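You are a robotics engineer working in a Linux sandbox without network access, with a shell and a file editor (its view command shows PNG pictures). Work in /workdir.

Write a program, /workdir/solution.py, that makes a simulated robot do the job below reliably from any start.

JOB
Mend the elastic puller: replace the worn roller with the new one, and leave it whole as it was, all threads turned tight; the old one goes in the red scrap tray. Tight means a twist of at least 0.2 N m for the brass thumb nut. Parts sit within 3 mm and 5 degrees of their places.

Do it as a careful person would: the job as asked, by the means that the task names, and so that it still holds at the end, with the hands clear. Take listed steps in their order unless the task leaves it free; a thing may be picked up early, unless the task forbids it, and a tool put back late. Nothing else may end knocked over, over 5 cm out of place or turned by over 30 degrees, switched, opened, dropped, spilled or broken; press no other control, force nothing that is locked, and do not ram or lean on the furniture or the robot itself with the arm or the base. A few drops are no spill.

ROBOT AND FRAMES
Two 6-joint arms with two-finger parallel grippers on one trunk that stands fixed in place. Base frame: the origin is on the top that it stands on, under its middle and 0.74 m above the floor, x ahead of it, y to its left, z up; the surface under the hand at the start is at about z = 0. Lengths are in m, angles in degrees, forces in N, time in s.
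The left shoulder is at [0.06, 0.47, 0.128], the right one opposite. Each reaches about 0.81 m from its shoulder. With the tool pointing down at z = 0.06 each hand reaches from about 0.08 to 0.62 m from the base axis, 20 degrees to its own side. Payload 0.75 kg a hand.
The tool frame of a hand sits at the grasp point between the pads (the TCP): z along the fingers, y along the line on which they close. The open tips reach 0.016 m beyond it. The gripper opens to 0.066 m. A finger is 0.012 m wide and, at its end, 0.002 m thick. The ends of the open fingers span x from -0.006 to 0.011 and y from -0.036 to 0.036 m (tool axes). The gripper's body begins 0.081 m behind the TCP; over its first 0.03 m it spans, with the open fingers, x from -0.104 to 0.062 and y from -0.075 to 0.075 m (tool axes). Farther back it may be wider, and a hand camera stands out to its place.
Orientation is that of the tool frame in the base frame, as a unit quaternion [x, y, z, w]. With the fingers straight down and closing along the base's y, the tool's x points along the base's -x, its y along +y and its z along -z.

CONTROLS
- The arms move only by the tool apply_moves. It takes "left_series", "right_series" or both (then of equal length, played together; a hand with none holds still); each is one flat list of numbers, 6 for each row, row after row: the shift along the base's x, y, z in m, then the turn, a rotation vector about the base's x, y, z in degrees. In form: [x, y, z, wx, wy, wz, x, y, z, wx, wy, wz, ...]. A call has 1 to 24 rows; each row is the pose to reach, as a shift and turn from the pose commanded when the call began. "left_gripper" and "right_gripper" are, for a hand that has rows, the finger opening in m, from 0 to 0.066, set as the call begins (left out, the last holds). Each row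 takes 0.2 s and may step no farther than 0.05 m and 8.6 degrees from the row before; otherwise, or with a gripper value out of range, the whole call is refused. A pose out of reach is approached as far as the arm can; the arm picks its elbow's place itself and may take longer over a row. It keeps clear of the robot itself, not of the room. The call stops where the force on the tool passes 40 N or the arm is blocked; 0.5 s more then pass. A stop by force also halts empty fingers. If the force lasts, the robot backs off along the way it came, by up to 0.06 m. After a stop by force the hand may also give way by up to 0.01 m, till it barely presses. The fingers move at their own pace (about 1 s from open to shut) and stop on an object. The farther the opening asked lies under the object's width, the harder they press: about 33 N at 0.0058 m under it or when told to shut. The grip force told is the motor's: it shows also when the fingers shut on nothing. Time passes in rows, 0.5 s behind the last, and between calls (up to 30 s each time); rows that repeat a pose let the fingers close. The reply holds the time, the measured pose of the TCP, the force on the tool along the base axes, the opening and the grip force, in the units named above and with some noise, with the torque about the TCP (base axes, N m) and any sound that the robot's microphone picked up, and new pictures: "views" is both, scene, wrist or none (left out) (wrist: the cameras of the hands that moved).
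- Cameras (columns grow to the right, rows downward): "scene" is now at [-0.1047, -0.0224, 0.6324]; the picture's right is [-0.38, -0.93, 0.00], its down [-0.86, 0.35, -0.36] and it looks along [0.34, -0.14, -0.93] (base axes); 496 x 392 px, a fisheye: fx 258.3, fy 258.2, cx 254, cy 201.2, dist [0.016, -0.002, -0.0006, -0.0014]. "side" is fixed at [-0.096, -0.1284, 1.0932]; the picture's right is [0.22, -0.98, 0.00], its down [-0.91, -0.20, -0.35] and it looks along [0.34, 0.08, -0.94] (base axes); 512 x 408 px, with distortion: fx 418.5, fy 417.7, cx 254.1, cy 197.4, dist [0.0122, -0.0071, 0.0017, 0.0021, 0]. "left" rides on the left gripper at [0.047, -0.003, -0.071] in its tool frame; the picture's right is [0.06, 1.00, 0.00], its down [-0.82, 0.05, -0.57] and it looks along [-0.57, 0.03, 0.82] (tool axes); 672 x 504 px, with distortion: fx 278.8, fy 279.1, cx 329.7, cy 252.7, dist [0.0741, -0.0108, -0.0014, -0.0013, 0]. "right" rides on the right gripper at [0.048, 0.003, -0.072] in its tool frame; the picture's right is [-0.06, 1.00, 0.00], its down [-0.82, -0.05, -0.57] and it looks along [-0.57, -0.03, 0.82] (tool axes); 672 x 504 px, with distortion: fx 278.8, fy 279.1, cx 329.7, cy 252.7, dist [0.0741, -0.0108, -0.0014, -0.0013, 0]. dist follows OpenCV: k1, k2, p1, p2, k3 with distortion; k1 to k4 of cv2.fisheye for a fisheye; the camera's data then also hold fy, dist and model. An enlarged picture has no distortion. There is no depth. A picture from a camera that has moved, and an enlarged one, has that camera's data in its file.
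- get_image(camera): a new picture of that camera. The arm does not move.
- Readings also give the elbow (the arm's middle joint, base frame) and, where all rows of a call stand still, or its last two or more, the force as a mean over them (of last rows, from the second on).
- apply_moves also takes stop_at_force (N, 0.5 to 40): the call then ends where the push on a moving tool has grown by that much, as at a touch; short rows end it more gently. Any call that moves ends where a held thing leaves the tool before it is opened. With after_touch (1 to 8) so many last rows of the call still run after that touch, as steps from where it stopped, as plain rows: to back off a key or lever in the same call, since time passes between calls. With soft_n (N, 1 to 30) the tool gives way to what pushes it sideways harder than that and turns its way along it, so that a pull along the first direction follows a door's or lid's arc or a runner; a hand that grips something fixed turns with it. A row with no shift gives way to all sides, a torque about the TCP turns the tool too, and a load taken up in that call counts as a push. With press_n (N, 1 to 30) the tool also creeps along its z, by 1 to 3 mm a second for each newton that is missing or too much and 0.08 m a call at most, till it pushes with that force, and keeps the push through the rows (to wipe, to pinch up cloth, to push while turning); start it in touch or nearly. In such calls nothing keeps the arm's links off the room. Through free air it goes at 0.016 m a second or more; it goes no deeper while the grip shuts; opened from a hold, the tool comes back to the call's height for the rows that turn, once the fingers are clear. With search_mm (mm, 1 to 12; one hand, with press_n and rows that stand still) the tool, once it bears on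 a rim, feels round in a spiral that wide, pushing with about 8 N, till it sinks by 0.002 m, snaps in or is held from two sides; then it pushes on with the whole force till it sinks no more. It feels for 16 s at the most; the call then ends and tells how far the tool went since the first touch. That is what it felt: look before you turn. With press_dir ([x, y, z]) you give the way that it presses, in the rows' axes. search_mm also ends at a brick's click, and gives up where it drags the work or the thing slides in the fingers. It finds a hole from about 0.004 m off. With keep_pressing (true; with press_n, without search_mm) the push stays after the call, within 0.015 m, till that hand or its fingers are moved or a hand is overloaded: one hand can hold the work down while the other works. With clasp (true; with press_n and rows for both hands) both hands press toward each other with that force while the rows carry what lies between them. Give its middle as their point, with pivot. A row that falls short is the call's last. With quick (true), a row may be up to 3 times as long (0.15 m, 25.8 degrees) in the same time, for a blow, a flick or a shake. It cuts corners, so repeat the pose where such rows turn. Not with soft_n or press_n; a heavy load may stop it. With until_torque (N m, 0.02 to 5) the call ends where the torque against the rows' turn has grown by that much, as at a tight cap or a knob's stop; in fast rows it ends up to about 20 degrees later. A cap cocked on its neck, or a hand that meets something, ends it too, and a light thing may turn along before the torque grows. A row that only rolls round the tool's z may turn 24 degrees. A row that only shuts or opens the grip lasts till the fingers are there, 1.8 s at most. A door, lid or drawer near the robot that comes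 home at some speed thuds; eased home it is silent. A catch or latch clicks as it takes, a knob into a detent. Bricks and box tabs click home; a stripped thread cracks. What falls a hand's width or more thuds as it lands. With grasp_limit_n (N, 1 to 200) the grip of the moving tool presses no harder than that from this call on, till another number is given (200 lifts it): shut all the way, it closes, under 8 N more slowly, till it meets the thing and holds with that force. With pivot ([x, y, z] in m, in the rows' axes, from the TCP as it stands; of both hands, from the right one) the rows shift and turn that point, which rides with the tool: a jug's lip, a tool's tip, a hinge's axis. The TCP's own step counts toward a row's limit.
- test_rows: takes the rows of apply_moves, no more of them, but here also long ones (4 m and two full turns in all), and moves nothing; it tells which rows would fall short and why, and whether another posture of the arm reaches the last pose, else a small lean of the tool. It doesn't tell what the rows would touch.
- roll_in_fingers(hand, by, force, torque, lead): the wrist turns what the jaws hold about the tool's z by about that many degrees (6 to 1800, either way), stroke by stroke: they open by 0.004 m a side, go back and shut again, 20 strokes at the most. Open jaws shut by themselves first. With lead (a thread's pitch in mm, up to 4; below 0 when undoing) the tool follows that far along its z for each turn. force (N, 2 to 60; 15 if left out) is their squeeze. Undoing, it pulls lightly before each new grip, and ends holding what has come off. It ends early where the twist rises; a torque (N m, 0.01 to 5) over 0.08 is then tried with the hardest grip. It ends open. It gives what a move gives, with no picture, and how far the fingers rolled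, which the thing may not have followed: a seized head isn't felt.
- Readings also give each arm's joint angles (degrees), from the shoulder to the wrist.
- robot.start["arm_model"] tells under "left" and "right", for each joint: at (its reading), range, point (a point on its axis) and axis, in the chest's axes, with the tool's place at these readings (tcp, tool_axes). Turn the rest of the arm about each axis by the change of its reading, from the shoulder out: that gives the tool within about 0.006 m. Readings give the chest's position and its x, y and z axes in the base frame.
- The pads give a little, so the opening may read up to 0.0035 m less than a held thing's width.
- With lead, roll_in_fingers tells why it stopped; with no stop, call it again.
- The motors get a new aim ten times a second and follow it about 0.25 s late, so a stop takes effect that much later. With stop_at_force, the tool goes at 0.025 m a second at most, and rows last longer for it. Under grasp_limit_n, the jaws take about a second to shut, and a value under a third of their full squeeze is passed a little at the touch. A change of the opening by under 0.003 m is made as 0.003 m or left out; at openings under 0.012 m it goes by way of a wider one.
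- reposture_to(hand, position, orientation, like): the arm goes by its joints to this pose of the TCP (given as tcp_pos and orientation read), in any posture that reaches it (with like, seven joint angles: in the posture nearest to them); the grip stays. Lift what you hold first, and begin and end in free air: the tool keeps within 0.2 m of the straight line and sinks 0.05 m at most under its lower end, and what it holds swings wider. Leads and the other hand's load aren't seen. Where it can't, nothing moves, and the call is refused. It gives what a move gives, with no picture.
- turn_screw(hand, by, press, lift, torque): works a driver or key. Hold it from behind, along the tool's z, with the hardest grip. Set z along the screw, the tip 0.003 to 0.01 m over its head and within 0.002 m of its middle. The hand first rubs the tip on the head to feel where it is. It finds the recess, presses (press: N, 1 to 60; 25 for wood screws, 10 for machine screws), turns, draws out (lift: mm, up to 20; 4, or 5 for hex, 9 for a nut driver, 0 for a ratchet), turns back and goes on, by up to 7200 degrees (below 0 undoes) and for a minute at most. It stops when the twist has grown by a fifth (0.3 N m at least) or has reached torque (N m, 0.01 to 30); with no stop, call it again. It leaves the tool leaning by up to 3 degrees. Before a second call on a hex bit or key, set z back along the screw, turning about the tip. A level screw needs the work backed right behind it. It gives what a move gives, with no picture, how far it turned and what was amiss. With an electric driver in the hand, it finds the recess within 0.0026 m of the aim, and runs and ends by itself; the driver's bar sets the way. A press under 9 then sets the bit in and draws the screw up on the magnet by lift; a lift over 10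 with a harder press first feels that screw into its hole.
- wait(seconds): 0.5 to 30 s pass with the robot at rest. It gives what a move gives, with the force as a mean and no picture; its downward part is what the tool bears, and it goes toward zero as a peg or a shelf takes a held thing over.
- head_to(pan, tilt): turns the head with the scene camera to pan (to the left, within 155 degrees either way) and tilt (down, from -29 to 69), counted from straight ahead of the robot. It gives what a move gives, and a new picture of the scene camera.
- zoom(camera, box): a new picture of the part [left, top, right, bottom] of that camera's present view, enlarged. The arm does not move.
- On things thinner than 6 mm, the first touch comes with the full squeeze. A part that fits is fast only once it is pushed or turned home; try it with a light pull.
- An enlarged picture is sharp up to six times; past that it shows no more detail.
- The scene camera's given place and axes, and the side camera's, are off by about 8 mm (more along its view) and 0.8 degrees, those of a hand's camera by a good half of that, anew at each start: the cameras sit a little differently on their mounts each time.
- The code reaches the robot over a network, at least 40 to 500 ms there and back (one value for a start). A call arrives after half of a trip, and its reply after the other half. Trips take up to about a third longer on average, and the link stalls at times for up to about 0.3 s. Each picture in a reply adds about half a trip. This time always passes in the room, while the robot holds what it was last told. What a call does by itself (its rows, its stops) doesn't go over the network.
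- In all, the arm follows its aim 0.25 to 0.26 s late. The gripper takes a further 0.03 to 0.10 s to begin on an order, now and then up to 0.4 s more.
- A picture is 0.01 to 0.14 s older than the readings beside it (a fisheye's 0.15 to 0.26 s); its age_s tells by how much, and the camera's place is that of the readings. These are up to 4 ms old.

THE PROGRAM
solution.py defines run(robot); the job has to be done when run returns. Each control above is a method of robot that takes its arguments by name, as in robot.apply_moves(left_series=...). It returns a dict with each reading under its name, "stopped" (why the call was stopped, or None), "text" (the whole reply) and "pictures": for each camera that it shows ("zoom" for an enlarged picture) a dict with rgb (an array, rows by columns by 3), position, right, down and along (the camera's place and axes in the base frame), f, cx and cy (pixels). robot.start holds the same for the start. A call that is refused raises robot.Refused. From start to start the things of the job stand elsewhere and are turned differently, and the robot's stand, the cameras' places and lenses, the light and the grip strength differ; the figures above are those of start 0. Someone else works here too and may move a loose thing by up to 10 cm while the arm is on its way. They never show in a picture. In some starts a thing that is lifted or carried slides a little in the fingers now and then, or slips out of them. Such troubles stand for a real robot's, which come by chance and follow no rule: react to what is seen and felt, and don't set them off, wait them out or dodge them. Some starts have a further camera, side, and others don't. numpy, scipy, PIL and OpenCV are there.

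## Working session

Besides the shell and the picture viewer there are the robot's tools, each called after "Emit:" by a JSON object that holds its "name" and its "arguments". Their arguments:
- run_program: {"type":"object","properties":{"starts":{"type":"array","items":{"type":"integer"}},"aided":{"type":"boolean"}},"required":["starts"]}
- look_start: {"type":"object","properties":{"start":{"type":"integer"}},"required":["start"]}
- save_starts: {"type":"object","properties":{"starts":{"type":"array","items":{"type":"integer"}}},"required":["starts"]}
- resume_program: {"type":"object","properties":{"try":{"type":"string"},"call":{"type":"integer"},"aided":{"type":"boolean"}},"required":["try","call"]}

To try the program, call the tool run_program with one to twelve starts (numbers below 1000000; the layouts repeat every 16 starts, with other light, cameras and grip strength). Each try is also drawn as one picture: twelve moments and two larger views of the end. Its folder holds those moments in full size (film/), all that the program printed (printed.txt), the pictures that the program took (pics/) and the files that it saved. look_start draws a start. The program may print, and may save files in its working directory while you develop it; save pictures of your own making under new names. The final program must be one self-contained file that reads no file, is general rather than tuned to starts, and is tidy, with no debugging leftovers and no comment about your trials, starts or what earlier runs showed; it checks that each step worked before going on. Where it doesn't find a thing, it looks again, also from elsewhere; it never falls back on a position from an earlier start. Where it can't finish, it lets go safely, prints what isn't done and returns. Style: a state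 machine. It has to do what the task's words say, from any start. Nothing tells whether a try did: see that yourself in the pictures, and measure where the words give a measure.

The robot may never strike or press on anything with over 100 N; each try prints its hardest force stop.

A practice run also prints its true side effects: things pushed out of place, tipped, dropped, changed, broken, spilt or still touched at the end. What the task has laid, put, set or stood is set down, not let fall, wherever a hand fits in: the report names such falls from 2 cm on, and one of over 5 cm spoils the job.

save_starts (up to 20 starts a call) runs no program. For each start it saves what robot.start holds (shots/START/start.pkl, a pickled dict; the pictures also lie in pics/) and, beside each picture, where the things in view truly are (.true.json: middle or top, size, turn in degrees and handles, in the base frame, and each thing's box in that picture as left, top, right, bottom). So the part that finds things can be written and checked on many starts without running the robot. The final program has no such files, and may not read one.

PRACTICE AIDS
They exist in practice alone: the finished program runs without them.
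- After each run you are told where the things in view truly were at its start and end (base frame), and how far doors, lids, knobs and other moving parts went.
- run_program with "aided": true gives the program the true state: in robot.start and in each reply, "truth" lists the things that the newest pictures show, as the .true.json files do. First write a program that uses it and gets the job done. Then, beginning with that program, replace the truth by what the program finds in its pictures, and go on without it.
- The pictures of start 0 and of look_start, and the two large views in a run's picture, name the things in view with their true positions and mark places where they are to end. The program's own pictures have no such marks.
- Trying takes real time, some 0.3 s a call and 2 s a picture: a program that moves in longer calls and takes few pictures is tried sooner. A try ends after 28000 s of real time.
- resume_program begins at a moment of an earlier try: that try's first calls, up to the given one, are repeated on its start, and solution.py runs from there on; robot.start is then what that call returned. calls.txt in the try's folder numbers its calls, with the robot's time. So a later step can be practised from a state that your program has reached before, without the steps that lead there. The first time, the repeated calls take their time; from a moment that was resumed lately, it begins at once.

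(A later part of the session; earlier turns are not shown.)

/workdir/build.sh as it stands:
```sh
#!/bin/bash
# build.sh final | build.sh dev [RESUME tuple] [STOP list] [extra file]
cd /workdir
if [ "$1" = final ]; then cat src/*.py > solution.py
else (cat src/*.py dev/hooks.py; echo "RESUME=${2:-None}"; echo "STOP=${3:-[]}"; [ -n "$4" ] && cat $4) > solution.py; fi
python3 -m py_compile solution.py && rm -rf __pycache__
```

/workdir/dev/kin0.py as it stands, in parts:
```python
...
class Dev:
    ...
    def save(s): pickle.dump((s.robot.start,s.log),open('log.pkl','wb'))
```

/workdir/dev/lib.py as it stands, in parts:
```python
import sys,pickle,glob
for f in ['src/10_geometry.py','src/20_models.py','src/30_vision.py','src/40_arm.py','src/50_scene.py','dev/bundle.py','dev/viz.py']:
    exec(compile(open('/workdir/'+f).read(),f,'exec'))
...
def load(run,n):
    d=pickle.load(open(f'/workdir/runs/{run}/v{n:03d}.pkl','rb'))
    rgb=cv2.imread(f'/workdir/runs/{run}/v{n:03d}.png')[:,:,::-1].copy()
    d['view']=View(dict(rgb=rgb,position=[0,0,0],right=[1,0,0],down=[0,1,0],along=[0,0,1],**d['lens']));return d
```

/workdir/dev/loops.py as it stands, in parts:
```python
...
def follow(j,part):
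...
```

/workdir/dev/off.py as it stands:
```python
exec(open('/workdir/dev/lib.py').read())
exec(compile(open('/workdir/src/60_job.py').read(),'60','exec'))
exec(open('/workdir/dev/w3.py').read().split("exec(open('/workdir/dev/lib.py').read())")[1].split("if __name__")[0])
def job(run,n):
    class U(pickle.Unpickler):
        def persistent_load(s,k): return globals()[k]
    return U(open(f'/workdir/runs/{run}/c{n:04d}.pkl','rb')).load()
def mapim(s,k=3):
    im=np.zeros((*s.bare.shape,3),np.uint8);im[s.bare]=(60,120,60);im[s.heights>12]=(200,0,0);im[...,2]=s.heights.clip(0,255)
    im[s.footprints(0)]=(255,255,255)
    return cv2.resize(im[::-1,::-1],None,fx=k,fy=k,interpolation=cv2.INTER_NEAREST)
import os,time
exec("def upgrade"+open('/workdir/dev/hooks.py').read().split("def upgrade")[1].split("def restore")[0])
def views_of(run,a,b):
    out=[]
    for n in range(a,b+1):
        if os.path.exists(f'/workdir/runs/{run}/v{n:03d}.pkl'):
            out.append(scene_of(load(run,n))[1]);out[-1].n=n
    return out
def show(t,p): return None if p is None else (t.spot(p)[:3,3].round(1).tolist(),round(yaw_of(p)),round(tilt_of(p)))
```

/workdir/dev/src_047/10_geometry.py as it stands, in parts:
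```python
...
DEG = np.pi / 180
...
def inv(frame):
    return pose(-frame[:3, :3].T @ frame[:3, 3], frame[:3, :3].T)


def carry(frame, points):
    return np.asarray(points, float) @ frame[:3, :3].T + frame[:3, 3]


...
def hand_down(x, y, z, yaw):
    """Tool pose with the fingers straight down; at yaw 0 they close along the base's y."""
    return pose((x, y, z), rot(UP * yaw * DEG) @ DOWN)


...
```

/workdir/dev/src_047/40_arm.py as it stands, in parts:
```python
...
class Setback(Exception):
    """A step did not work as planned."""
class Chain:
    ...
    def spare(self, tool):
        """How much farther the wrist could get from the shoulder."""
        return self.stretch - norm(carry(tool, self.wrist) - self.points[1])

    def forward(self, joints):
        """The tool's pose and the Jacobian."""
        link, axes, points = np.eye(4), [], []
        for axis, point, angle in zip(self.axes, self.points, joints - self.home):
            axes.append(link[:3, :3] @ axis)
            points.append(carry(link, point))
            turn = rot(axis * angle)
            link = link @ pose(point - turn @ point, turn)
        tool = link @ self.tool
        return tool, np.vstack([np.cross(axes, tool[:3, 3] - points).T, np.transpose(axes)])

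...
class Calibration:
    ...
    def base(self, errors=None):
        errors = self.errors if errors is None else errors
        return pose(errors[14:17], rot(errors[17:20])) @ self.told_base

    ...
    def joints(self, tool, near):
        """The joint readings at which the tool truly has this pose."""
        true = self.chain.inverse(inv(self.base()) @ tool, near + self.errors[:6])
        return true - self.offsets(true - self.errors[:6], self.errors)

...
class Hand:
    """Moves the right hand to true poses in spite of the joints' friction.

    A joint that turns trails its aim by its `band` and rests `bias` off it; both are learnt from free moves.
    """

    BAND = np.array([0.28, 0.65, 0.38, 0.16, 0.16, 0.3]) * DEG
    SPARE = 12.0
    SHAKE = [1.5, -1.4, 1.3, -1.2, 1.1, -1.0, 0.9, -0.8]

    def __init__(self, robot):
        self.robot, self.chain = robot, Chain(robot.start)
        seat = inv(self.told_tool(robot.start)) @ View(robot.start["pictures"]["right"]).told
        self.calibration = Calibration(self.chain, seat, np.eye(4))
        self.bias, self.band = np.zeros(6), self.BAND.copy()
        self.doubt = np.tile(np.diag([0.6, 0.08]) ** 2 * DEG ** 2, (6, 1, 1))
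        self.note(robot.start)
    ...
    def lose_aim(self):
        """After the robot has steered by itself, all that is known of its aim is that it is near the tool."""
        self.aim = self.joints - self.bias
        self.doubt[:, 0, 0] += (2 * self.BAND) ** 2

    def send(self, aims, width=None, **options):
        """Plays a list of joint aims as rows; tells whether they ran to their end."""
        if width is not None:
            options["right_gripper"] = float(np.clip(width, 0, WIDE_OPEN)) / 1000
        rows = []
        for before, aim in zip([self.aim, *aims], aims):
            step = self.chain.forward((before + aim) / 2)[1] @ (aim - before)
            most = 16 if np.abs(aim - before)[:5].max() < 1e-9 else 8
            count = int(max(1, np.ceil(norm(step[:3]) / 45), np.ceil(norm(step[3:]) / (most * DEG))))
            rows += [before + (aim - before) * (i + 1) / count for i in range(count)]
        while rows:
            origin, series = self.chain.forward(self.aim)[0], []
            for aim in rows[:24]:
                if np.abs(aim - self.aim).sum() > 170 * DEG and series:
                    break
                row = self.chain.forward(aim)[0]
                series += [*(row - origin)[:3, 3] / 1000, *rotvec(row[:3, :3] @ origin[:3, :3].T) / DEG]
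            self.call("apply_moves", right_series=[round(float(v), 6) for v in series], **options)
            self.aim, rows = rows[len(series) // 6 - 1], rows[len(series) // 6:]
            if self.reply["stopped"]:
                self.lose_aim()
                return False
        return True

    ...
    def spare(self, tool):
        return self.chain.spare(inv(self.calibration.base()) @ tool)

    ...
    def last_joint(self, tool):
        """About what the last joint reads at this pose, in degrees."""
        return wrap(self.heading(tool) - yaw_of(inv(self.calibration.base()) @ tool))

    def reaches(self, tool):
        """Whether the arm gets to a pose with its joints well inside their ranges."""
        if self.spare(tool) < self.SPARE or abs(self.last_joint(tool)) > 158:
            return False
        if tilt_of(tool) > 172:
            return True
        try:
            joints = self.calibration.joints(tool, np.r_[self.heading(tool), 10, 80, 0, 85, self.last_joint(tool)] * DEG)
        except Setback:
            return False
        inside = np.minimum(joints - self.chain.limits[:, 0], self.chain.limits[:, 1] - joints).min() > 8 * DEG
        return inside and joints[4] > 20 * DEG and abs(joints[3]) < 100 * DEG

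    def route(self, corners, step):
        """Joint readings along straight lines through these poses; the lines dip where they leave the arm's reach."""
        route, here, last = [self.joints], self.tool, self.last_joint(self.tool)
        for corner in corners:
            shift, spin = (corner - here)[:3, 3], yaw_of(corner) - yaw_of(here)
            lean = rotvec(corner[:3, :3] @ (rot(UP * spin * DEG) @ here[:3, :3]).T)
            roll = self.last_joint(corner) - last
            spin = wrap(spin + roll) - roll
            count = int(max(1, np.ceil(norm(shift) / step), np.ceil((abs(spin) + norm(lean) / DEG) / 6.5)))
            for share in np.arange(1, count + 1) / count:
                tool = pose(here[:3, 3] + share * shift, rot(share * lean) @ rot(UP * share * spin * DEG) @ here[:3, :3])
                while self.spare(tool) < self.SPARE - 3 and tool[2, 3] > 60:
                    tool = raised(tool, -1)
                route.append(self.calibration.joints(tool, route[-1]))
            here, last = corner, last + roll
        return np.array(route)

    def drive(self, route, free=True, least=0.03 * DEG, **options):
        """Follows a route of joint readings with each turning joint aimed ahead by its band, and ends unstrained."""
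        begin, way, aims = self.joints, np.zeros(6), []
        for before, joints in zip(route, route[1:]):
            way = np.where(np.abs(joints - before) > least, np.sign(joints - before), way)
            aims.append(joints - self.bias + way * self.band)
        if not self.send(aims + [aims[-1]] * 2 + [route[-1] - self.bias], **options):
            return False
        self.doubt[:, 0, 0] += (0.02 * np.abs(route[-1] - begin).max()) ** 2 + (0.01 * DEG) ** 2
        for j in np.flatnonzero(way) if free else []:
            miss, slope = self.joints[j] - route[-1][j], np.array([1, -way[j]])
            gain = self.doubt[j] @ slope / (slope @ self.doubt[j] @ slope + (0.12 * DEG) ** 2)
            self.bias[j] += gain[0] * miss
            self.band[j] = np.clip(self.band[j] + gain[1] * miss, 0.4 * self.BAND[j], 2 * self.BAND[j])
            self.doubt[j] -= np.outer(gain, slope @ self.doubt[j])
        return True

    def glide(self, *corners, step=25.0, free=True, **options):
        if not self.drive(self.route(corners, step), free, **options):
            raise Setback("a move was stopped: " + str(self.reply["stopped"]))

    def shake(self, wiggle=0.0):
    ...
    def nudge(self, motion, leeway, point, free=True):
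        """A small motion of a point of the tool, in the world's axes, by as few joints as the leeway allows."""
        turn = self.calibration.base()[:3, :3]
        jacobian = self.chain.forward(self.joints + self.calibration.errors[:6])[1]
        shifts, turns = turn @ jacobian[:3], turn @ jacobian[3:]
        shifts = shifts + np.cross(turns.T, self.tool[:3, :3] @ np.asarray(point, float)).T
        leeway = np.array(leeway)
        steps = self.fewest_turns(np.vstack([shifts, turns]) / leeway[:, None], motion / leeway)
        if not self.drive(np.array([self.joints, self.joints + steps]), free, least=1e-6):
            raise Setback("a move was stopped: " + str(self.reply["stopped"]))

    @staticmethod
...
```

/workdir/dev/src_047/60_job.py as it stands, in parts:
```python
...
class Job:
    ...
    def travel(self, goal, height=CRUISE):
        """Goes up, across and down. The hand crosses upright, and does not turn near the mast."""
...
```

Emit:
{"name": "resume_program", "arguments": {"try": "042_start212", "call": 18}}

```text
start 212: the program ran to its end; ended at 69 s after 271 calls; force stops 0; side effects: none; picture: runs/048_start212/film.png
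truly, at the start (base frame, m): new roller middle [0.21, -0.113, 0.013], turned 128.0 degrees; side flange middle [0.345, -0.11, 0.098], turned -90.0 degrees; bearing bridge middle [0.345, -0.11, 0.111], turned -90.0 degrees; brass thumb nut middle [0.345, -0.056, 0.125], turned -90.0 degrees; brass thumb nut middle [0.345, -0.164, 0.125], turned -90.0 degrees; hand wheel middle [0.345, -0.11, 0.128], turned -90.0 degrees; worn roller middle [0.345, -0.11, 0.079], turned -90.0 degrees; red scrap tray top [0.421, -0.199, 0.004], turned -91.0 degrees; cartridge heater middle [0.358, 0.425, 0.03], turned -90.0 degrees; cartridge heater middle [0.322, 0.425, 0.03], turned -90.0 degrees; cartridge heater middle [0.286, 0.425, 0.03], turned -90.0 degrees; scrap tray middle [0.421, -0.199, 0.015], turned -91.0 degrees; cup die leaflet middle [0.604, 0.285, 0.133], turned -90.0 degrees; elastic puller leaflet middle [0.589, -0.249, 0.133], turned -92.0 degrees; ceramic spacer middle [0.335, 0.16, 0.014], turned -90.0 degrees; ceramic spacer middle [0.28, 0.16, 0.014], turned -90.0 degrees
truly, at the end (base frame, m): new roller middle [0.21, -0.113, 0.013], turned 128.0 degrees; side flange middle [0.345, -0.11, 0.098], turned -90.0 degrees; bearing bridge middle [0.345, -0.11, 0.111], turned -90.0 degrees; brass thumb nut middle [0.345, -0.056, 0.125], turned -90.0 degrees; brass thumb nut middle [0.345, -0.164, 0.125], turned -90.0 degrees; hand wheel middle [0.345, -0.11, 0.128], turned -90.0 degrees; worn roller middle [0.345, -0.11, 0.079], turned -90.0 degrees; red scrap tray top [0.421, -0.199, 0.004], turned -91.0 degrees; scrap tray middle [0.421, -0.199, 0.015], turned -91.0 degrees; cartridge heater middle [0.358, 0.425, 0.03], turned -90.0 degrees; cartridge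 heater middle [0.322, 0.425, 0.03], turned -90.0 degrees; steel thumb nut middle [0.335, 0.1, 0.012], turned -90.0 degrees; steel thumb nut middle [0.28, 0.1, 0.012], turned -90.0 degrees; cartridge heater middle [0.286, 0.425, 0.03], turned -90.0 degrees; elastic puller leaflet middle [0.589, -0.249, 0.133], turned -92.0 degrees; insulating plate middle [0.41, 0.125, 0.011], turned -90.0 degrees
```

```bash
cd /workdir; cat $(ls -d runs/048*)/log.txt | cut -c1-460
```

```text
limits [[-175.  175.]
 [-104.   70.]
 [   2.  178.]
 [-175.  175.]
 [-105.  126.]
 [-175.  175.]] bias [ 0.08  0.91  0.7  -0.11 -0.04  0.23]
z 60 yaw 0
   TEXT 160 80 right hand would fall short: row 1, 2, 3 (row 1: the arm is stretched; short by 0.09 m and 66.0 degrees; another posture of the arm reaches the last pose)
   TEXT 160 40 right hand would fall short: row 1, 2 (row 1: the arm is stretched; short by 0.038 m and 32.0 degrees; another posture of the arm reaches the last pose)
   TEXT 160 0 every row is in reach
 160  - - - X X o o o o o o o o o
 120  - - - X X o o o o o o o o -
  80  - - - - - - - - o o o o o -
  40  - - - - - - - - - o o o o -
   0  - - - - - - - - - o o o o -
 -40  - - - - - - - - - o o o o o
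 -80  - - - - - - - - o o o o o o
z 60 yaw 90
 160  - - - X X o o o o o o o o o
 120  - - - X - - - o o o o o o o
  80  - - - - - - - - - o o o o -
  40  - - - - - - - - - o o o o -
   0  - - - - - - - - - - o o o o
 -40  - - - - - - - - - o o o o o
 -80  - - - - - - - - - o o o o o
z 60 yaw 180
   TEXT 160 80 right hand would fall short: row 1, 2, 3 (row 1: joint 3, 5 at its end (1 is at the shoulder); short by 0.086 m and 0.0 degrees; another posture of the arm reaches the last pose)
 160  - - - X X - o o o o o o o o
 120  - - - - - - - - o o o o o -
  80  - - - - - - - - o o o o o -
  40  - - - - - - - - - o o o o -
   0  - - - - - - - - - o o o o -
 -40  - - - - - - - - - o o o o o
 -80  - - - - - - - - o o o o o o
z 60 yaw -90
   TEXT 160 -240 right hand would fall short: row 1, 2, 3 (row 1: joint 6 at its end (1 is at the shoulder); short by 0.072 m and 39.0 degrees; another posture of the arm reaches the last pose)
 160  - - - - - - - - - - - X X -
 120  - - - - - - - - - - - - - -
  80  - - - - - - - - - - - - - -
  40  - - - - - - - - - - - - - -
   0  - - - - - - - - - - - - - -
   TEXT -40 -240 right hand would fall short: row 1, 2 (row 1: joint 6 at its end (1 is at the shoulder); short by 0.072 m and 39.0 degrees; another posture of the arm reaches the last pose)
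 -40  - - - - - - - - - - - X X -
 -80  - - - - - - - - - X X X X X
z 190 yaw 0
 160  - - - - X o o o o o o o o o
 120  - - - - X o o o o o o o o o
  80  - - - - - - - - o o o o o -
  40  - - - - - - - - - o o o o -
   0  - - - - - - - - - o o o o o
 -40  - - - - - - - - - o o o o o
 -80  - - - - - - - - o o o o o o
z 190 yaw 90
 160  - - - - X o o o o o o o o o
 120  - - - - - - - o o o o o o o
  80  - - - - - - - - - o o o o o
  40  - - - - - - - - - o o o o o
   0  - - - - - - - - - - o o o o
 -40  - - - - - - - - - o o o o o
 -80  - - - - - - - - - o o o o o
z 190 yaw 180
 160  - - - - X - o o o o o o o o
 120  - - - - - - - - o o o o o o
  80  - - - - - - - - o o o o o -
  40  - - - - - - - - - o o o o -
   0  - - - - - - - - - o o o o o
 -40  - - - - - - - - - o o o o o
 -80  - - - - - - - - o o o o o o
z 190 yaw -90
 160  - - - - - - - - - - - X X X
 120  - - - - - - - - - - - - - -
  80  - - - - - - - - - - - - - -
  40  - - - - - - - - - - - - - -
   0  - - - - - - - - - - - - - -
 -40  - - - - - - - - - - - X X X
 -80  - - - - - - - - - X X X X X
== END 18 setbacks 0
```

```bash
cd /workdir; cat > dev/mast2.py <<'E'
def patch(j):
    h=j.hand;base=h.calibration.base()
    keep=Hand.call
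    def call(s,control,**a):
        r=keep(s,control,**a);t=r['text'].split('\n')
        print('  ',control,len(a.get('right_series',[]))//6,'tcp',(np.array(r['right_tcp_pos'])*1000).round(),'F',r['right_ft_force'],'J',r['right_joint angles'],'| stopped',r['stopped'],'|',[l[:260] for l in t if not l.startswith(('left_','right_','clock','chest','head '))])
        return r
    Hand.call=call
    def info(n): print(n,'miss',((h.joints-h.aim-h.bias)/DEG),'bias',h.bias/DEG)
    try:
        j.travel(base@hand_down(22,-35,170,0));info('a')
        j.travel(base@hand_down(-64,-101,183,0));info('b')
        j.travel(base@hand_down(295,-56,185,40));info('c')
    except Setback as e: print('setback',e)
    j.state=None
E
./build.sh dev "('042_start212',18)" "[]" dev/mast2.py; python3 - <<'E'
import json,numpy as np
from scipy.spatial.transform import Rotation as R
for n in (1301,1307,1310,1315):
    d=json.load(open(f'/workdir/runs/047_start318/pics/{n}_right.json'))
    C=np.c_[d['right'],d['down'],d['along']];S=np.c_[[-0.06,1,0],[-0.82,-0.05,-0.57],[-0.57,-0.03,0.82]]
    T=C@np.linalg.inv(S);print(n,(np.array(d['position'])*1000-T@[48,3,-72]).round(),'yaw',np.degrees(np.arctan2(-T[1,0],-T[0,0])).round(),T[:,2].round(2))
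E
```

```text
1301 [274.  17.  66.] yaw -30.0 [-0.01 -0.05 -1.  ]
1307 [ 21. -25. 171.] yaw 19.0 [ 0.01 -0.04 -1.  ]
1310 [ -62. -102.  184.] yaw 7.0 [ 0.03 -0.04 -1.  ]
1315 [-26. -92. 199.] yaw 49.0 [ 0.03 -0.06 -1.  ]
```

```bash
cd /workdir; sed -i 's/hand_down(22,-35,170,0)/hand_down(-110,40,170,20)/' dev/mast2.py; ./build.sh dev "('042_start212',18)" "[]" dev/mast2.py
```

```text
(no output)
```

Emit:
{"name": "resume_program", "arguments": {"try": "042_start212", "call": 18}}

```text
start 212: the program ran to its end; ended at 58 s after 7 calls; force stops 0; side effects: none; picture: runs/049_start212/film.png
truly, at the start (base frame, m): new roller middle [0.21, -0.113, 0.013], turned 128.0 degrees; side flange middle [0.345, -0.11, 0.098], turned -90.0 degrees; bearing bridge middle [0.345, -0.11, 0.111], turned -90.0 degrees; brass thumb nut middle [0.345, -0.056, 0.125], turned -90.0 degrees; brass thumb nut middle [0.345, -0.164, 0.125], turned -90.0 degrees; hand wheel middle [0.345, -0.11, 0.128], turned -90.0 degrees; worn roller middle [0.345, -0.11, 0.079], turned -90.0 degrees; red scrap tray top [0.421, -0.199, 0.004], turned -91.0 degrees; cartridge heater middle [0.358, 0.425, 0.03], turned -90.0 degrees; cartridge heater middle [0.322, 0.425, 0.03], turned -90.0 degrees; cartridge heater middle [0.286, 0.425, 0.03], turned -90.0 degrees; scrap tray middle [0.421, -0.199, 0.015], turned -91.0 degrees; cup die leaflet middle [0.604, 0.285, 0.133], turned -90.0 degrees; elastic puller leaflet middle [0.589, -0.249, 0.133], turned -92.0 degrees; ceramic spacer middle [0.335, 0.16, 0.014], turned -90.0 degrees; ceramic spacer middle [0.28, 0.16, 0.014], turned -90.0 degrees
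truly, at the end (base frame, m): new roller middle [0.21, -0.113, 0.013], turned 128.0 degrees; side flange middle [0.345, -0.11, 0.098], turned -90.0 degrees; bearing bridge middle [0.345, -0.11, 0.111], turned -90.0 degrees; brass thumb nut middle [0.345, -0.056, 0.125], turned -90.0 degrees; brass thumb nut middle [0.345, -0.164, 0.125], turned -90.0 degrees; hand wheel middle [0.345, -0.11, 0.128], turned -90.0 degrees; worn roller middle [0.345, -0.11, 0.079], turned -90.0 degrees; steel thumb nut middle [0.335, 0.1, 0.012], turned -90.0 degrees; steel thumb nut middle [0.28, 0.1, 0.012], turned -90.0 degrees; insulating plate middle [0.41, 0.125, 0.011], turned -90.0 degrees; ceramic spacer middle [0.335, 0.16, 0.014], turned -90.0 degrees; ceramic spacer middle [0.28, 0.16, 0.014], turned -90.0 degrees; cartridge heater middle [0.358, 0.425, 0.03], turned -90.0 degrees; scrap tray middle [0.421, -0.199, 0.015], turned -91.0 degrees; cartridge heater middle [0.322, 0.425, 0.03], turned -90.0 degrees; cartridge heater middle [0.286, 0.425, 0.03], turned -90.0 degrees
```

```bash
cd /workdir; cat $(ls -d runs/049*)/log.txt | cut -c1-520
```

```text
   apply_moves 16 tcp [ 68. -29. 178.] F [0.3, -11.3, -3.8] J [89.3, 17.7, 0.0, 75.8, -0.7, 88.4, -7.0] | stopped None | ["right joints allow a turn about the tool's z of: [180.0, -160.0]"]
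   apply_moves 8 tcp [ 44. -21. 178.] F [0.4, -11.7, -4.5] J [92.3, 19.3, 0.0, 73.3, -0.7, 89.0, 3.3] | stopped None | ["right hand out of reach, approached as far as the arm can: row 2 (row 2: the arm would meet the robot's body; short by 0.02 m and 6.0 degrees)", "right joints allow a turn about the tool's z of: [170.0, -50.0]"]
   apply_moves 16 tcp [ 44. -20. 178.] F [2.4, -11.0, -4.0] J [92.3, 19.3, 0.0, 73.2, -0.7, 89.0, 3.3] | stopped None | ["right hand out of reach, approached as far as the arm can: row 1 (row 1: the arm would meet the robot's body; short by 0.023 m and 6.0 degrees)", "right joints allow a turn about the tool's z of: [170.0, -50.0]"]
a miss [-0.01 -0.01  0.03  0.   -0.01 -0.07] bias [-16.2  -21.43  36.41   0.18 -13.18 -85.88]
   apply_moves 18 tcp [ -40. -150.  226.] F [-1.3, 8.1, 2.8] J [107.7, -4.5, 0.0, 95.7, -0.3, 88.9, 89.2] | stopped None | ["right joints allow a turn about the tool's z of: [80.0, -260.0]"]
   apply_moves 11 tcp [ -67. -123.  206.] F [3.6, -6.8, -3.6] J [110.2, 2.3, 0.0, 91.4, -0.1, 86.7, 111.0] | stopped None | ["right joints allow a turn about the tool's z of: [60.0, -70.0]"]
b miss [ 0.   -0.01  0.    0.    0.01  0.  ] bias [-14.74 -25.63  37.42   0.92 -10.87 -84.36]
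   apply_moves 20 tcp [295.   2. 156.] F [-7.8, -16.0, -5.6] J [64.2, 39.8, 0.0, 43.6, -1.9, 99.2, 31.9] | stopped None | ["right joints allow a turn about the tool's z of: [140.0, -200.0]"]
   apply_moves 8 tcp [349.  10. 136.] F [-3.4, -5.0, -0.2] J [59.7, 57.3, 0.0, 14.3, -2.2, 111.0, 21.6] | stopped None | ['right hand out of reach, approached as far as the arm can: row 2 (row 2: the arm is stretched; short by 0.012 m and 1.0 degrees)', "right joints allow a turn about the tool's z of: [150.0, -190.0]"]
c miss [-0.    0.26 -0.39 -0.01  0.14  0.  ] bias [-15.62   6.2  -10.44  -0.38   6.26 -84.07]
== END 25 setbacks 0
```

```bash
cd /workdir; cat dev/exams.py | head -60; cd runs/047_start318; python3 - <<'E'
import json,glob,numpy as np
from PIL import Image
fs=sorted(glob.glob('pics/*_right.json'),key=lambda f:int(f.split('/')[1].split('_')[0]))
low=[]
for f in fs:
    d=json.load(open(f));n=int(f.split('/')[1].split('_')[0]);p=np.array(d['position']);a=np.array(d['along'])
    if n>300 and p[2]<0.2: low.append(n);print(n,(p*1000).round().astype(int).tolist(),end='; ')
m=Image.new('RGB',(1344,1008))
for i,n in enumerate((1235,1241,1248,1252)): m.paste(Image.open(f'pics/{n}_right.png'),(672*(i%2),504*(i//2)))
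m.resize((1100,825)).save('/tmp/m.png')
E
```

```text
exec(open('/workdir/dev/off.py').read())
def exams(pattern):
    out=[]
    for f in sorted(glob.glob(f'/workdir/runs/{pattern}/log.txt')):
        run=f.split('/')[-2];cur=None
        for l in open(f):
            if l.startswith('=='):
                if cur and len(cur['looks'])>=2 and 'ok' in cur: out.append(cur)
                cur=dict(run=run,n=int(l.split()[1]),looks=[]) if ' examine ' in l and 'END' not in l else None
            elif cur is not None:
                if l.startswith('  look'): cur['looks'].append(int(l.split()[1]))
                if 'examined' in l: cur['ok']='False' not in l;cur['line']=l.strip()
    return out
def cut(v,at,r=45,size=140,label=''):
    c=carry(inv(v.camera),[at]);px=v.project(c)[0].astype(int);r=int(np.clip(r*v.focal[0]/c[0,2],20,200))
    im=cv2.getRectSubPix(v.rgb[:,:,::-1].copy(),(2*r,2*r),(float(px[0]),float(px[1])))
    return cv2.putText(cv2.resize(im,(size,size),interpolation=cv2.INTER_AREA),label,(2,12),0,.4,(0,255,255),1)
def tile(ims,k):
    ims=ims+[ims[0]*0]*(-len(ims)%k)
    cv2.imwrite('/tmp/m.png',np.vstack([np.hstack(ims[i:i+k]) for i in range(0,len(ims),k)]))
346 [225, -74, 166]; 348 [69, -210, 168]; 480 [173, -50, 139]; 483 [268, -30, 143]; 488 [217, -52, 95]; 538 [214, -72, 166]; 540 [63, -209, 170]; 544 [176, -52, 138]; 547 [271, -33, 140]; 552 [212, -51, 99]; 602 [226, -78, 165]; 604 [72, -208, 172]; 608 [172, -53, 138]; 611 [268, -34, 142]; 615 [297, -55, 141]; 618 [241, 54, 137]; 666 [224, -72, 170]; 668 [67, -214, 168]; 681 [275, -45, 146]; 684 [253, 50, 138]; 731 [176, -50, 147]; 734 [270, -38, 141]; 740 [213, -52, 98]; 788 [294, -57, 140]; 791 [241, 47, 136]; 796 [219, -78, 169]; 798 [61, -210, 172]; 803 [187, -53, 135]; 806 [274, -33, 141]; 854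 [224, -71, 166]; 856 [72, -213, 168]; 861 [245, 46, 132]; 865 [363, 36, 138]; 870 [299, -18, 127]; 918 [220, -71, 167]; 920 [66, -212, 171]; 925 [250, 40, 132]; 929 [365, 40, 141]; 934 [298, -24, 129]; 981 [226, -74, 167]; 983 [70, -211, 169]; 987 [175, -54, 143]; 990 [268, -38, 141]; 995 [208, -50, 95]; 1043 [224, -70, 168]; 1045 [68, -212, 166]; 1051 [297, -58, 138]; 1054 [241, 49, 141]; 1059 [184, -53, 140]; 1062 [275, -33, 139]; 1067 [214, -50, 96]; 1115 [176, -51, 139]; 1118 [271, -33, 142]; 1123 [211, -51, 99]; 1171 [295, -54, 138]; 1174 [238, 48, 136]; 1178 [346, -72, 154]; 1180 [381, -178, 175]; 1235 [224, -74, 166]; 1237 [71, -214, 168]; 1241 [173, -52, 141]; 1244 [270, -34, 137]; 1248 [320, -40, 138]; 1252 [220, 24, 132]; 1298 [296, -52, 137]; 1301 [235, 48, 137]; 1440 [-137, -163, 198]; 
```

View /tmp/m.png

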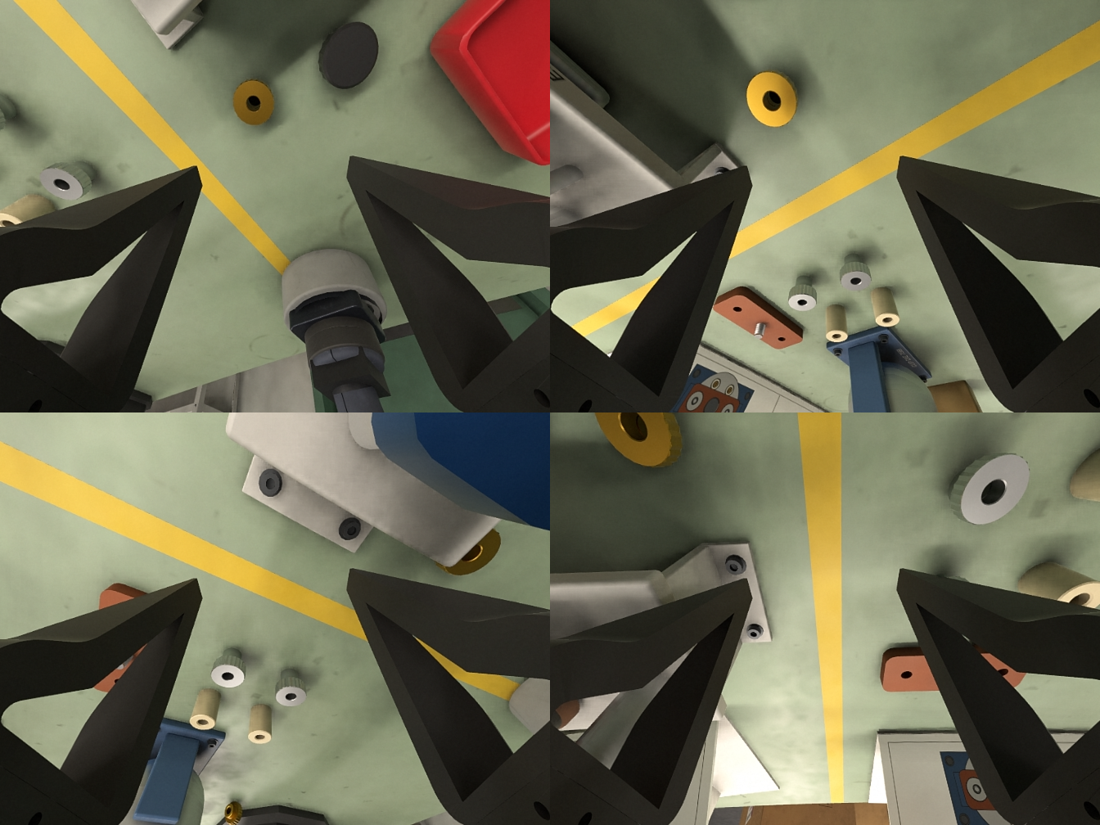

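```bash
cd /workdir; python3 - <<'E'
p='src/40_arm.py';s=open(p).read()
def rep(a,b):
    global s
    assert s.count(a)==1,(s.count(a),a);s=s.replace(a,b)
rep('''    def send(self, aims, width=None, **options):
        """Plays a list of joint aims as rows; tells whether they ran to their end."""
''','''    def send(self, aims, width=None, leeway=np.inf, **options):
        """Plays a list of joint aims as rows; tells whether they ran to their end, with no joint short by over `leeway`."""
''')
rep('''            if self.reply["stopped"]:
                self.lose_aim()''','''            if self.reply["stopped"] or np.abs(self.joints - self.bias - self.aim).max() > leeway:
                self.lose_aim()''')
rep('''    SPARE = 12.0
''','''    SPARE, LEEWAY = 12.0, 4 * DEG
''')
rep('''        if not self.send(aims + [aims[-1]] * 2 + [route[-1] - self.bias], **options):
            return False
''','''        if not self.send(aims + [aims[-1]] * 2 + [route[-1] - self.bias], leeway=self.LEEWAY if free else np.inf):
            return False
''')
rep('''    def drive(self, route, free=True, least=0.03 * DEG, **options):''','''    def drive(self, route, free=True, least=0.03 * DEG):''')
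rep('''    def glide(self, *corners, step=25.0, free=True, **options):
        if not self.drive(self.route(corners, step), free, **options):
            raise Setback("a move was stopped: " + str(self.reply["stopped"]))
''','''    def follow(self, route, free, **options):
        if not self.drive(route, free, **options):
            raise Setback(f"a move ended early: {self.reply['stopped'] or 'the arm fell short'}")

    def glide(self, *corners, step=25.0, free=True):
        self.follow(self.route(corners, step), free)
''')
rep('''        if not self.drive(np.array([self.joints, self.joints + steps]), free, least=1e-6):
            raise Setback("a move was stopped: " + str(self.reply["stopped"]))
''','''        self.follow(np.array([self.joints, self.joints + steps]), free, least=1e-6)
''')
rep('''        """Whether the arm gets to a pose with its joints well inside their ranges."""
        if self.spare(tool) < self.SPARE or abs(self.last_joint(tool)) > 158:
            return False
''','''        """Whether the arm gets to a pose with its joints well inside their ranges, and without reaching round the mast."""
        ahead, left, _ = carry(inv(self.calibration.base()) @ tool, self.chain.wrist)
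        if self.spare(tool) < self.SPARE or abs(self.last_joint(tool)) > 158 or (ahead < 60 and left > -120):
            return False
''')
rep('''        inside = np.minimum(joints - self.chain.limits[:, 0], self.chain.limits[:, 1] - joints).min() > 8 * DEG
        return inside and joints[4] > 20 * DEG and abs(joints[3]) < 100 * DEG
''','''        return self.chain.play(joints) > 8 * DEG and joints[4] > 20 * DEG and abs(joints[3]) < 100 * DEG
''')
rep('''    def forward(self, joints):''','''    def play(self, joints):
        """How far the joint that is nearest to an end of its range is from it."""
        return np.minimum(joints - self.limits[:, 0], self.limits[:, 1] - joints).min()

    def forward(self, joints):''')
rep('''            here, last = corner, last + roll
        return np.array(route)
''','''            here, last = corner, last + roll
        if self.chain.play(np.array(route)) < -self.LEEWAY:
            raise Setback("a move would take a joint beyond its range")
        return np.array(route)
''')
open(p,'w').write(s)
E
grep -n "glide(\|drive(" src/*.py | grep -v "step=[0-9]*)\|free=False)" | cut -c1-170; sed -n '/^class Fit/,/^def strongest_shift/p' src/30_vision.py; cat dev/off.py
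```

```text
src/40_arm.py:258:    def drive(self, route, free=True, least=0.03 * DEG):
src/40_arm.py:276:        if not self.drive(route, free, **options):
src/40_arm.py:279:    def glide(self, *corners, step=25.0, free=True):
src/40_arm.py:303:                self.glide(goal, step=step)
src/60_job.py:448:            self.hand.glide(self.hand.calibration.base() @ hand_down(300, -470, 320, 0))
src/60_job.py:464:            hand.glide(hand_down(*place))
src/60_job.py:591:            hand.glide(backed(place @ inv(self.hold), way))
class Fit:
    """Fits a shape's pose in the camera's frame (`seen`) to the edges of a view.

    `share` is the part of the expected edges that was found, `all_round` that part in the direction where it is least,
    and `info` what the picture alone tells of the pose.
    """

    def __init__(self, view, shape, guess, prior, covers=(), reaches=(7, 4, 2.5, 1.5), begin=None):
        self.seen = guess if begin is None else begin
        self.share, self.all_round, self.count, self.info = 0.0, 0.0, 0.0, np.zeros((6, 6))
        self.enough = shape.enough
        for reach in reaches:
            outline = Outline(view, shape, self.seen, covers)
            if len(outline.points) < 12:
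                return
            offset, clear = outline.match(view, reach)
            found = outline.pixels + offset[:, None] * outline.normals
            weight = clear * np.where(outline.crowded, 0.15, 1.0) / (0.7 + 0.15 * reach) ** 2
            for scale in (1.0, 0.7, 0.45, 0.3):
                miss = self.miss(view, outline, found, self.seen)
                slopes = np.array([(self.miss(view, outline, found, moved(self.seen, 1e-4 * e)) - miss) / 1e-4
                                   for e in np.eye(6)]).T
                trust = weight / (1 + (miss / (scale * reach + 0.15)) ** 2) ** 2
                self.info = slopes.T @ (slopes * trust[:, None])
                pull = prior @ motion_to(self.seen, guess) - slopes.T @ (trust * miss)
                self.seen = moved(self.seen, np.linalg.solve(self.info + prior, pull))
        self.outline, self.found = outline, found
        self.hits = clear * (np.abs(self.miss(view, outline, found, self.seen)) < 0.9)
        sure = np.ones(len(clear), bool)
        if shape.plain:
            sure = outline.contour(view, shape, self.seen) | np.isin(outline.numbers, shape.marks)
        self.count, self.share = self.hits.sum(), self.hits[sure].sum() / max(sure.sum(), 12)
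        angles = np.arange(0, 180, 30) * DEG
        facing = (outline.normals[sure] @ [np.cos(angles), np.sin(angles)]) ** 6
        self.all_round = (self.hits[sure] @ facing / (facing.sum(0) + 1)).min()

    @property
    def sound(self):
        return self.share > self.enough

    @staticmethod
    def miss(view, outline, found, seen):
        return ((view.project(carry(seen, outline.points)) - found) * outline.normals).sum(1)


def likely_poses(view, shape, guesses, radius, covers, count):
    """Slides the expected outlines up to `radius` pixels over the view; gives the best pairs of guess and slid pose."""
    maps = [np.pad(grain, radius) for grain in view.grain]
    size, ranked = 2 * radius + 1, []
    for guess in guesses:
        outline = Outline(view, shape, guess, covers)
        if len(outline.points) < 12:
            continue
        score = np.zeros((size, size), np.float32)
        for (u, v), (nx, ny) in zip(outline.pixels.round().astype(int), outline.normals):
            score += (nx * nx - ny * ny) * maps[0][v:v + size, u:u + size] + 2 * nx * ny * maps[1][v:v + size, u:u + size]
        middle = carry(guess, outline.points).mean(0)
        for _ in range(count):
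            _, merit, _, (u, v) = cv2.minMaxLoc(score)
            cv2.circle(score, (u, v), 5, -1e6, -1)
            ray = view.rays(view.project(middle) + [u - radius, v - radius])[0]
            ranked.append((merit, guess, pose(turn=rot(np.cross(middle / norm(middle), ray / norm(ray)))) @ guess))
    return [entry[1:] for entry in sorted(ranked, key=lambda entry: -entry[0])[:count]]


def search(view, shape, guesses, prior, radius, covers=(), count=3):
    """The best fit of a shape that the view shows within `radius` pixels of one of these guesses."""
    pairs = likely_poses(view, shape, guesses, radius, covers, count) or [(guesses[0], None)]
    fits = [Fit(view, shape, guess, prior, covers, (9, 6, 4, 2.5, 1.5), begin) for guess, begin in pairs]
    return max(fits, key=lambda fit: fit.count)


def spun(frame, angles):
    return [frame @ upright(0, 0, 0, angle) for angle in angles]


def strongest_shift(view, shape, guess, reach, step):
exec(open('/workdir/dev/lib.py').read())
exec(compile(open('/workdir/src/60_job.py').read(),'60','exec'))
exec(open('/workdir/dev/w3.py').read().split("exec(open('/workdir/dev/lib.py').read())")[1].split("if __name__")[0])
def job(run,n):
    class U(pickle.Unpickler):
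        def persistent_load(s,k): return globals()[k]
    return U(open(f'/workdir/runs/{run}/c{n:04d}.pkl','rb')).load()
def mapim(s,k=3):
    im=np.zeros((*s.bare.shape,3),np.uint8);im[s.bare]=(60,120,60);im[s.heights>12]=(200,0,0);im[...,2]=s.heights.clip(0,255)
    im[s.footprints(0)]=(255,255,255)
    return cv2.resize(im[::-1,::-1],None,fx=k,fy=k,interpolation=cv2.INTER_NEAREST)
import os,time
exec("def upgrade"+open('/workdir/dev/hooks.py').read().split("def upgrade")[1].split("def restore")[0])
def views_of(run,a,b):
    out=[]
    for n in range(a,b+1):
        if os.path.exists(f'/workdir/runs/{run}/v{n:03d}.pkl'):
            out.append(scene_of(load(run,n))[1]);out[-1].n=n
    return out
def show(t,p): return None if p is None else (t.spot(p)[:3,3].round(1).tolist(),round(yaw_of(p)),round(tilt_of(p)))
```

Emit:
{"name": "save_starts", "arguments": {"starts": [318]}}

```text
shots/318: start.pkl, pics/000_scene.true.json, pics/000_right.true.json, pics/000_left.true.json, pics/000_side.true.json
```

```bash
cd /workdir && ls && cat build.sh && wc -l src/* && diff -r dev/src_047 src; cat dev/mast2.py
```

```text
build.sh
dev
mont.py
pics
runs
shots
solution.py
src
start0
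#!/bin/bash
# build.sh final | build.sh dev [RESUME tuple] [STOP list] [extra file]
cd /workdir
if [ "$1" = final ]; then cat src/*.py > solution.py
else (cat src/*.py dev/hooks.py; echo "RESUME=${2:-None}"; echo "STOP=${3:-[]}"; [ -n "$4" ] && cat $4) > solution.py; fi
python3 -m py_compile solution.py && rm -rf __pycache__
   198 src/10_geometry.py
   200 src/20_models.py
   214 src/30_vision.py
   341 src/40_arm.py
   355 src/50_scene.py
   837 src/60_job.py
  2145 total
diff -r dev/src_047/40_arm.py src/40_arm.py
28a29,32
>     def play(self, joints):
>         """How far the joint that is nearest to an end of its range is from it."""
>         return np.minimum(joints - self.limits[:, 0], self.limits[:, 1] - joints).min()
> 
112c116
<     SPARE = 12.0
---
>     SPARE, LEEWAY = 12.0, 4 * DEG
167,168c171,172
<     def send(self, aims, width=None, **options):
<         """Plays a list of joint aims as rows; tells whether they ran to their end."""
---
>     def send(self, aims, width=None, leeway=np.inf, **options):
>         """Plays a list of joint aims as rows; tells whether they ran to their end, with no joint short by over `leeway`."""
186c190
<             if self.reply["stopped"]:
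---
>             if self.reply["stopped"] or np.abs(self.joints - self.bias - self.aim).max() > leeway:
223,224c227,229
<         """Whether the arm gets to a pose with its joints well inside their ranges."""
<         if self.spare(tool) < self.SPARE or abs(self.last_joint(tool)) > 158:
---
>         """Whether the arm gets to a pose with its joints well inside their ranges, and without reaching round the mast."""
>         ahead, left, _ = carry(inv(self.calibration.base()) @ tool, self.chain.wrist)
>         if self.spare(tool) < self.SPARE or abs(self.last_joint(tool)) > 158 or (ahead < 60 and left > -120):
232,233c237
<         inside = np.minimum(joints - self.chain.limits[:, 0], self.chain.limits[:, 1] - joints).min() > 8 * DEG
<         return inside and joints[4] > 20 * DEG and abs(joints[3]) < 100 * DEG
---
>         return self.chain.play(joints) > 8 * DEG and joints[4] > 20 * DEG and abs(joints[3]) < 100 * DEG
249a254,255
>         if self.chain.play(np.array(route)) < -self.LEEWAY:
>             raise Setback("a move would take a joint beyond its range")
252c258
<     def drive(self, route, free=True, least=0.03 * DEG, **options):
---
>     def drive(self, route, free=True, least=0.03 * DEG):
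258c264
<         if not self.send(aims + [aims[-1]] * 2 + [route[-1] - self.bias], **options):
---
>         if not self.send(aims + [aims[-1]] * 2 + [route[-1] - self.bias], leeway=self.LEEWAY if free else np.inf):
269,271c275,280
<     def glide(self, *corners, step=25.0, free=True, **options):
<         if not self.drive(self.route(corners, step), free, **options):
<             raise Setback("a move was stopped: " + str(self.reply["stopped"]))
---
>     def follow(self, route, free, **options):
>         if not self.drive(route, free, **options):
>             raise Setback(f"a move ended early: {self.reply['stopped'] or 'the arm fell short'}")
> 
>     def glide(self, *corners, step=25.0, free=True):
>         self.follow(self.route(corners, step), free)
307,308c316
<         if not self.drive(np.array([self.joints, self.joints + steps]), free, least=1e-6):
<             raise Setback("a move was stopped: " + str(self.reply["stopped"]))
---
>         self.follow(np.array([self.joints, self.joints + steps]), free, least=1e-6)
def patch(j):
    h=j.hand;base=h.calibration.base()
    keep=Hand.call
    def call(s,control,**a):
        r=keep(s,control,**a);t=r['text'].split('\n')
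        print('  ',control,len(a.get('right_series',[]))//6,'tcp',(np.array(r['right_tcp_pos'])*1000).round(),'F',r['right_ft_force'],'J',r['right_joint angles'],'| stopped',r['stopped'],'|',[l[:260] for l in t if not l.startswith(('left_','right_','clock','chest','head '))])
        return r
    Hand.call=call
    def info(n): print(n,'miss',((h.joints-h.aim-h.bias)/DEG),'bias',h.bias/DEG)
    try:
        j.travel(base@hand_down(-110,40,170,20));info('a')
        j.travel(base@hand_down(-64,-101,183,0));info('b')
        j.travel(base@hand_down(295,-56,185,40));info('c')
    except Setback as e: print('setback',e)
    j.state=None
```

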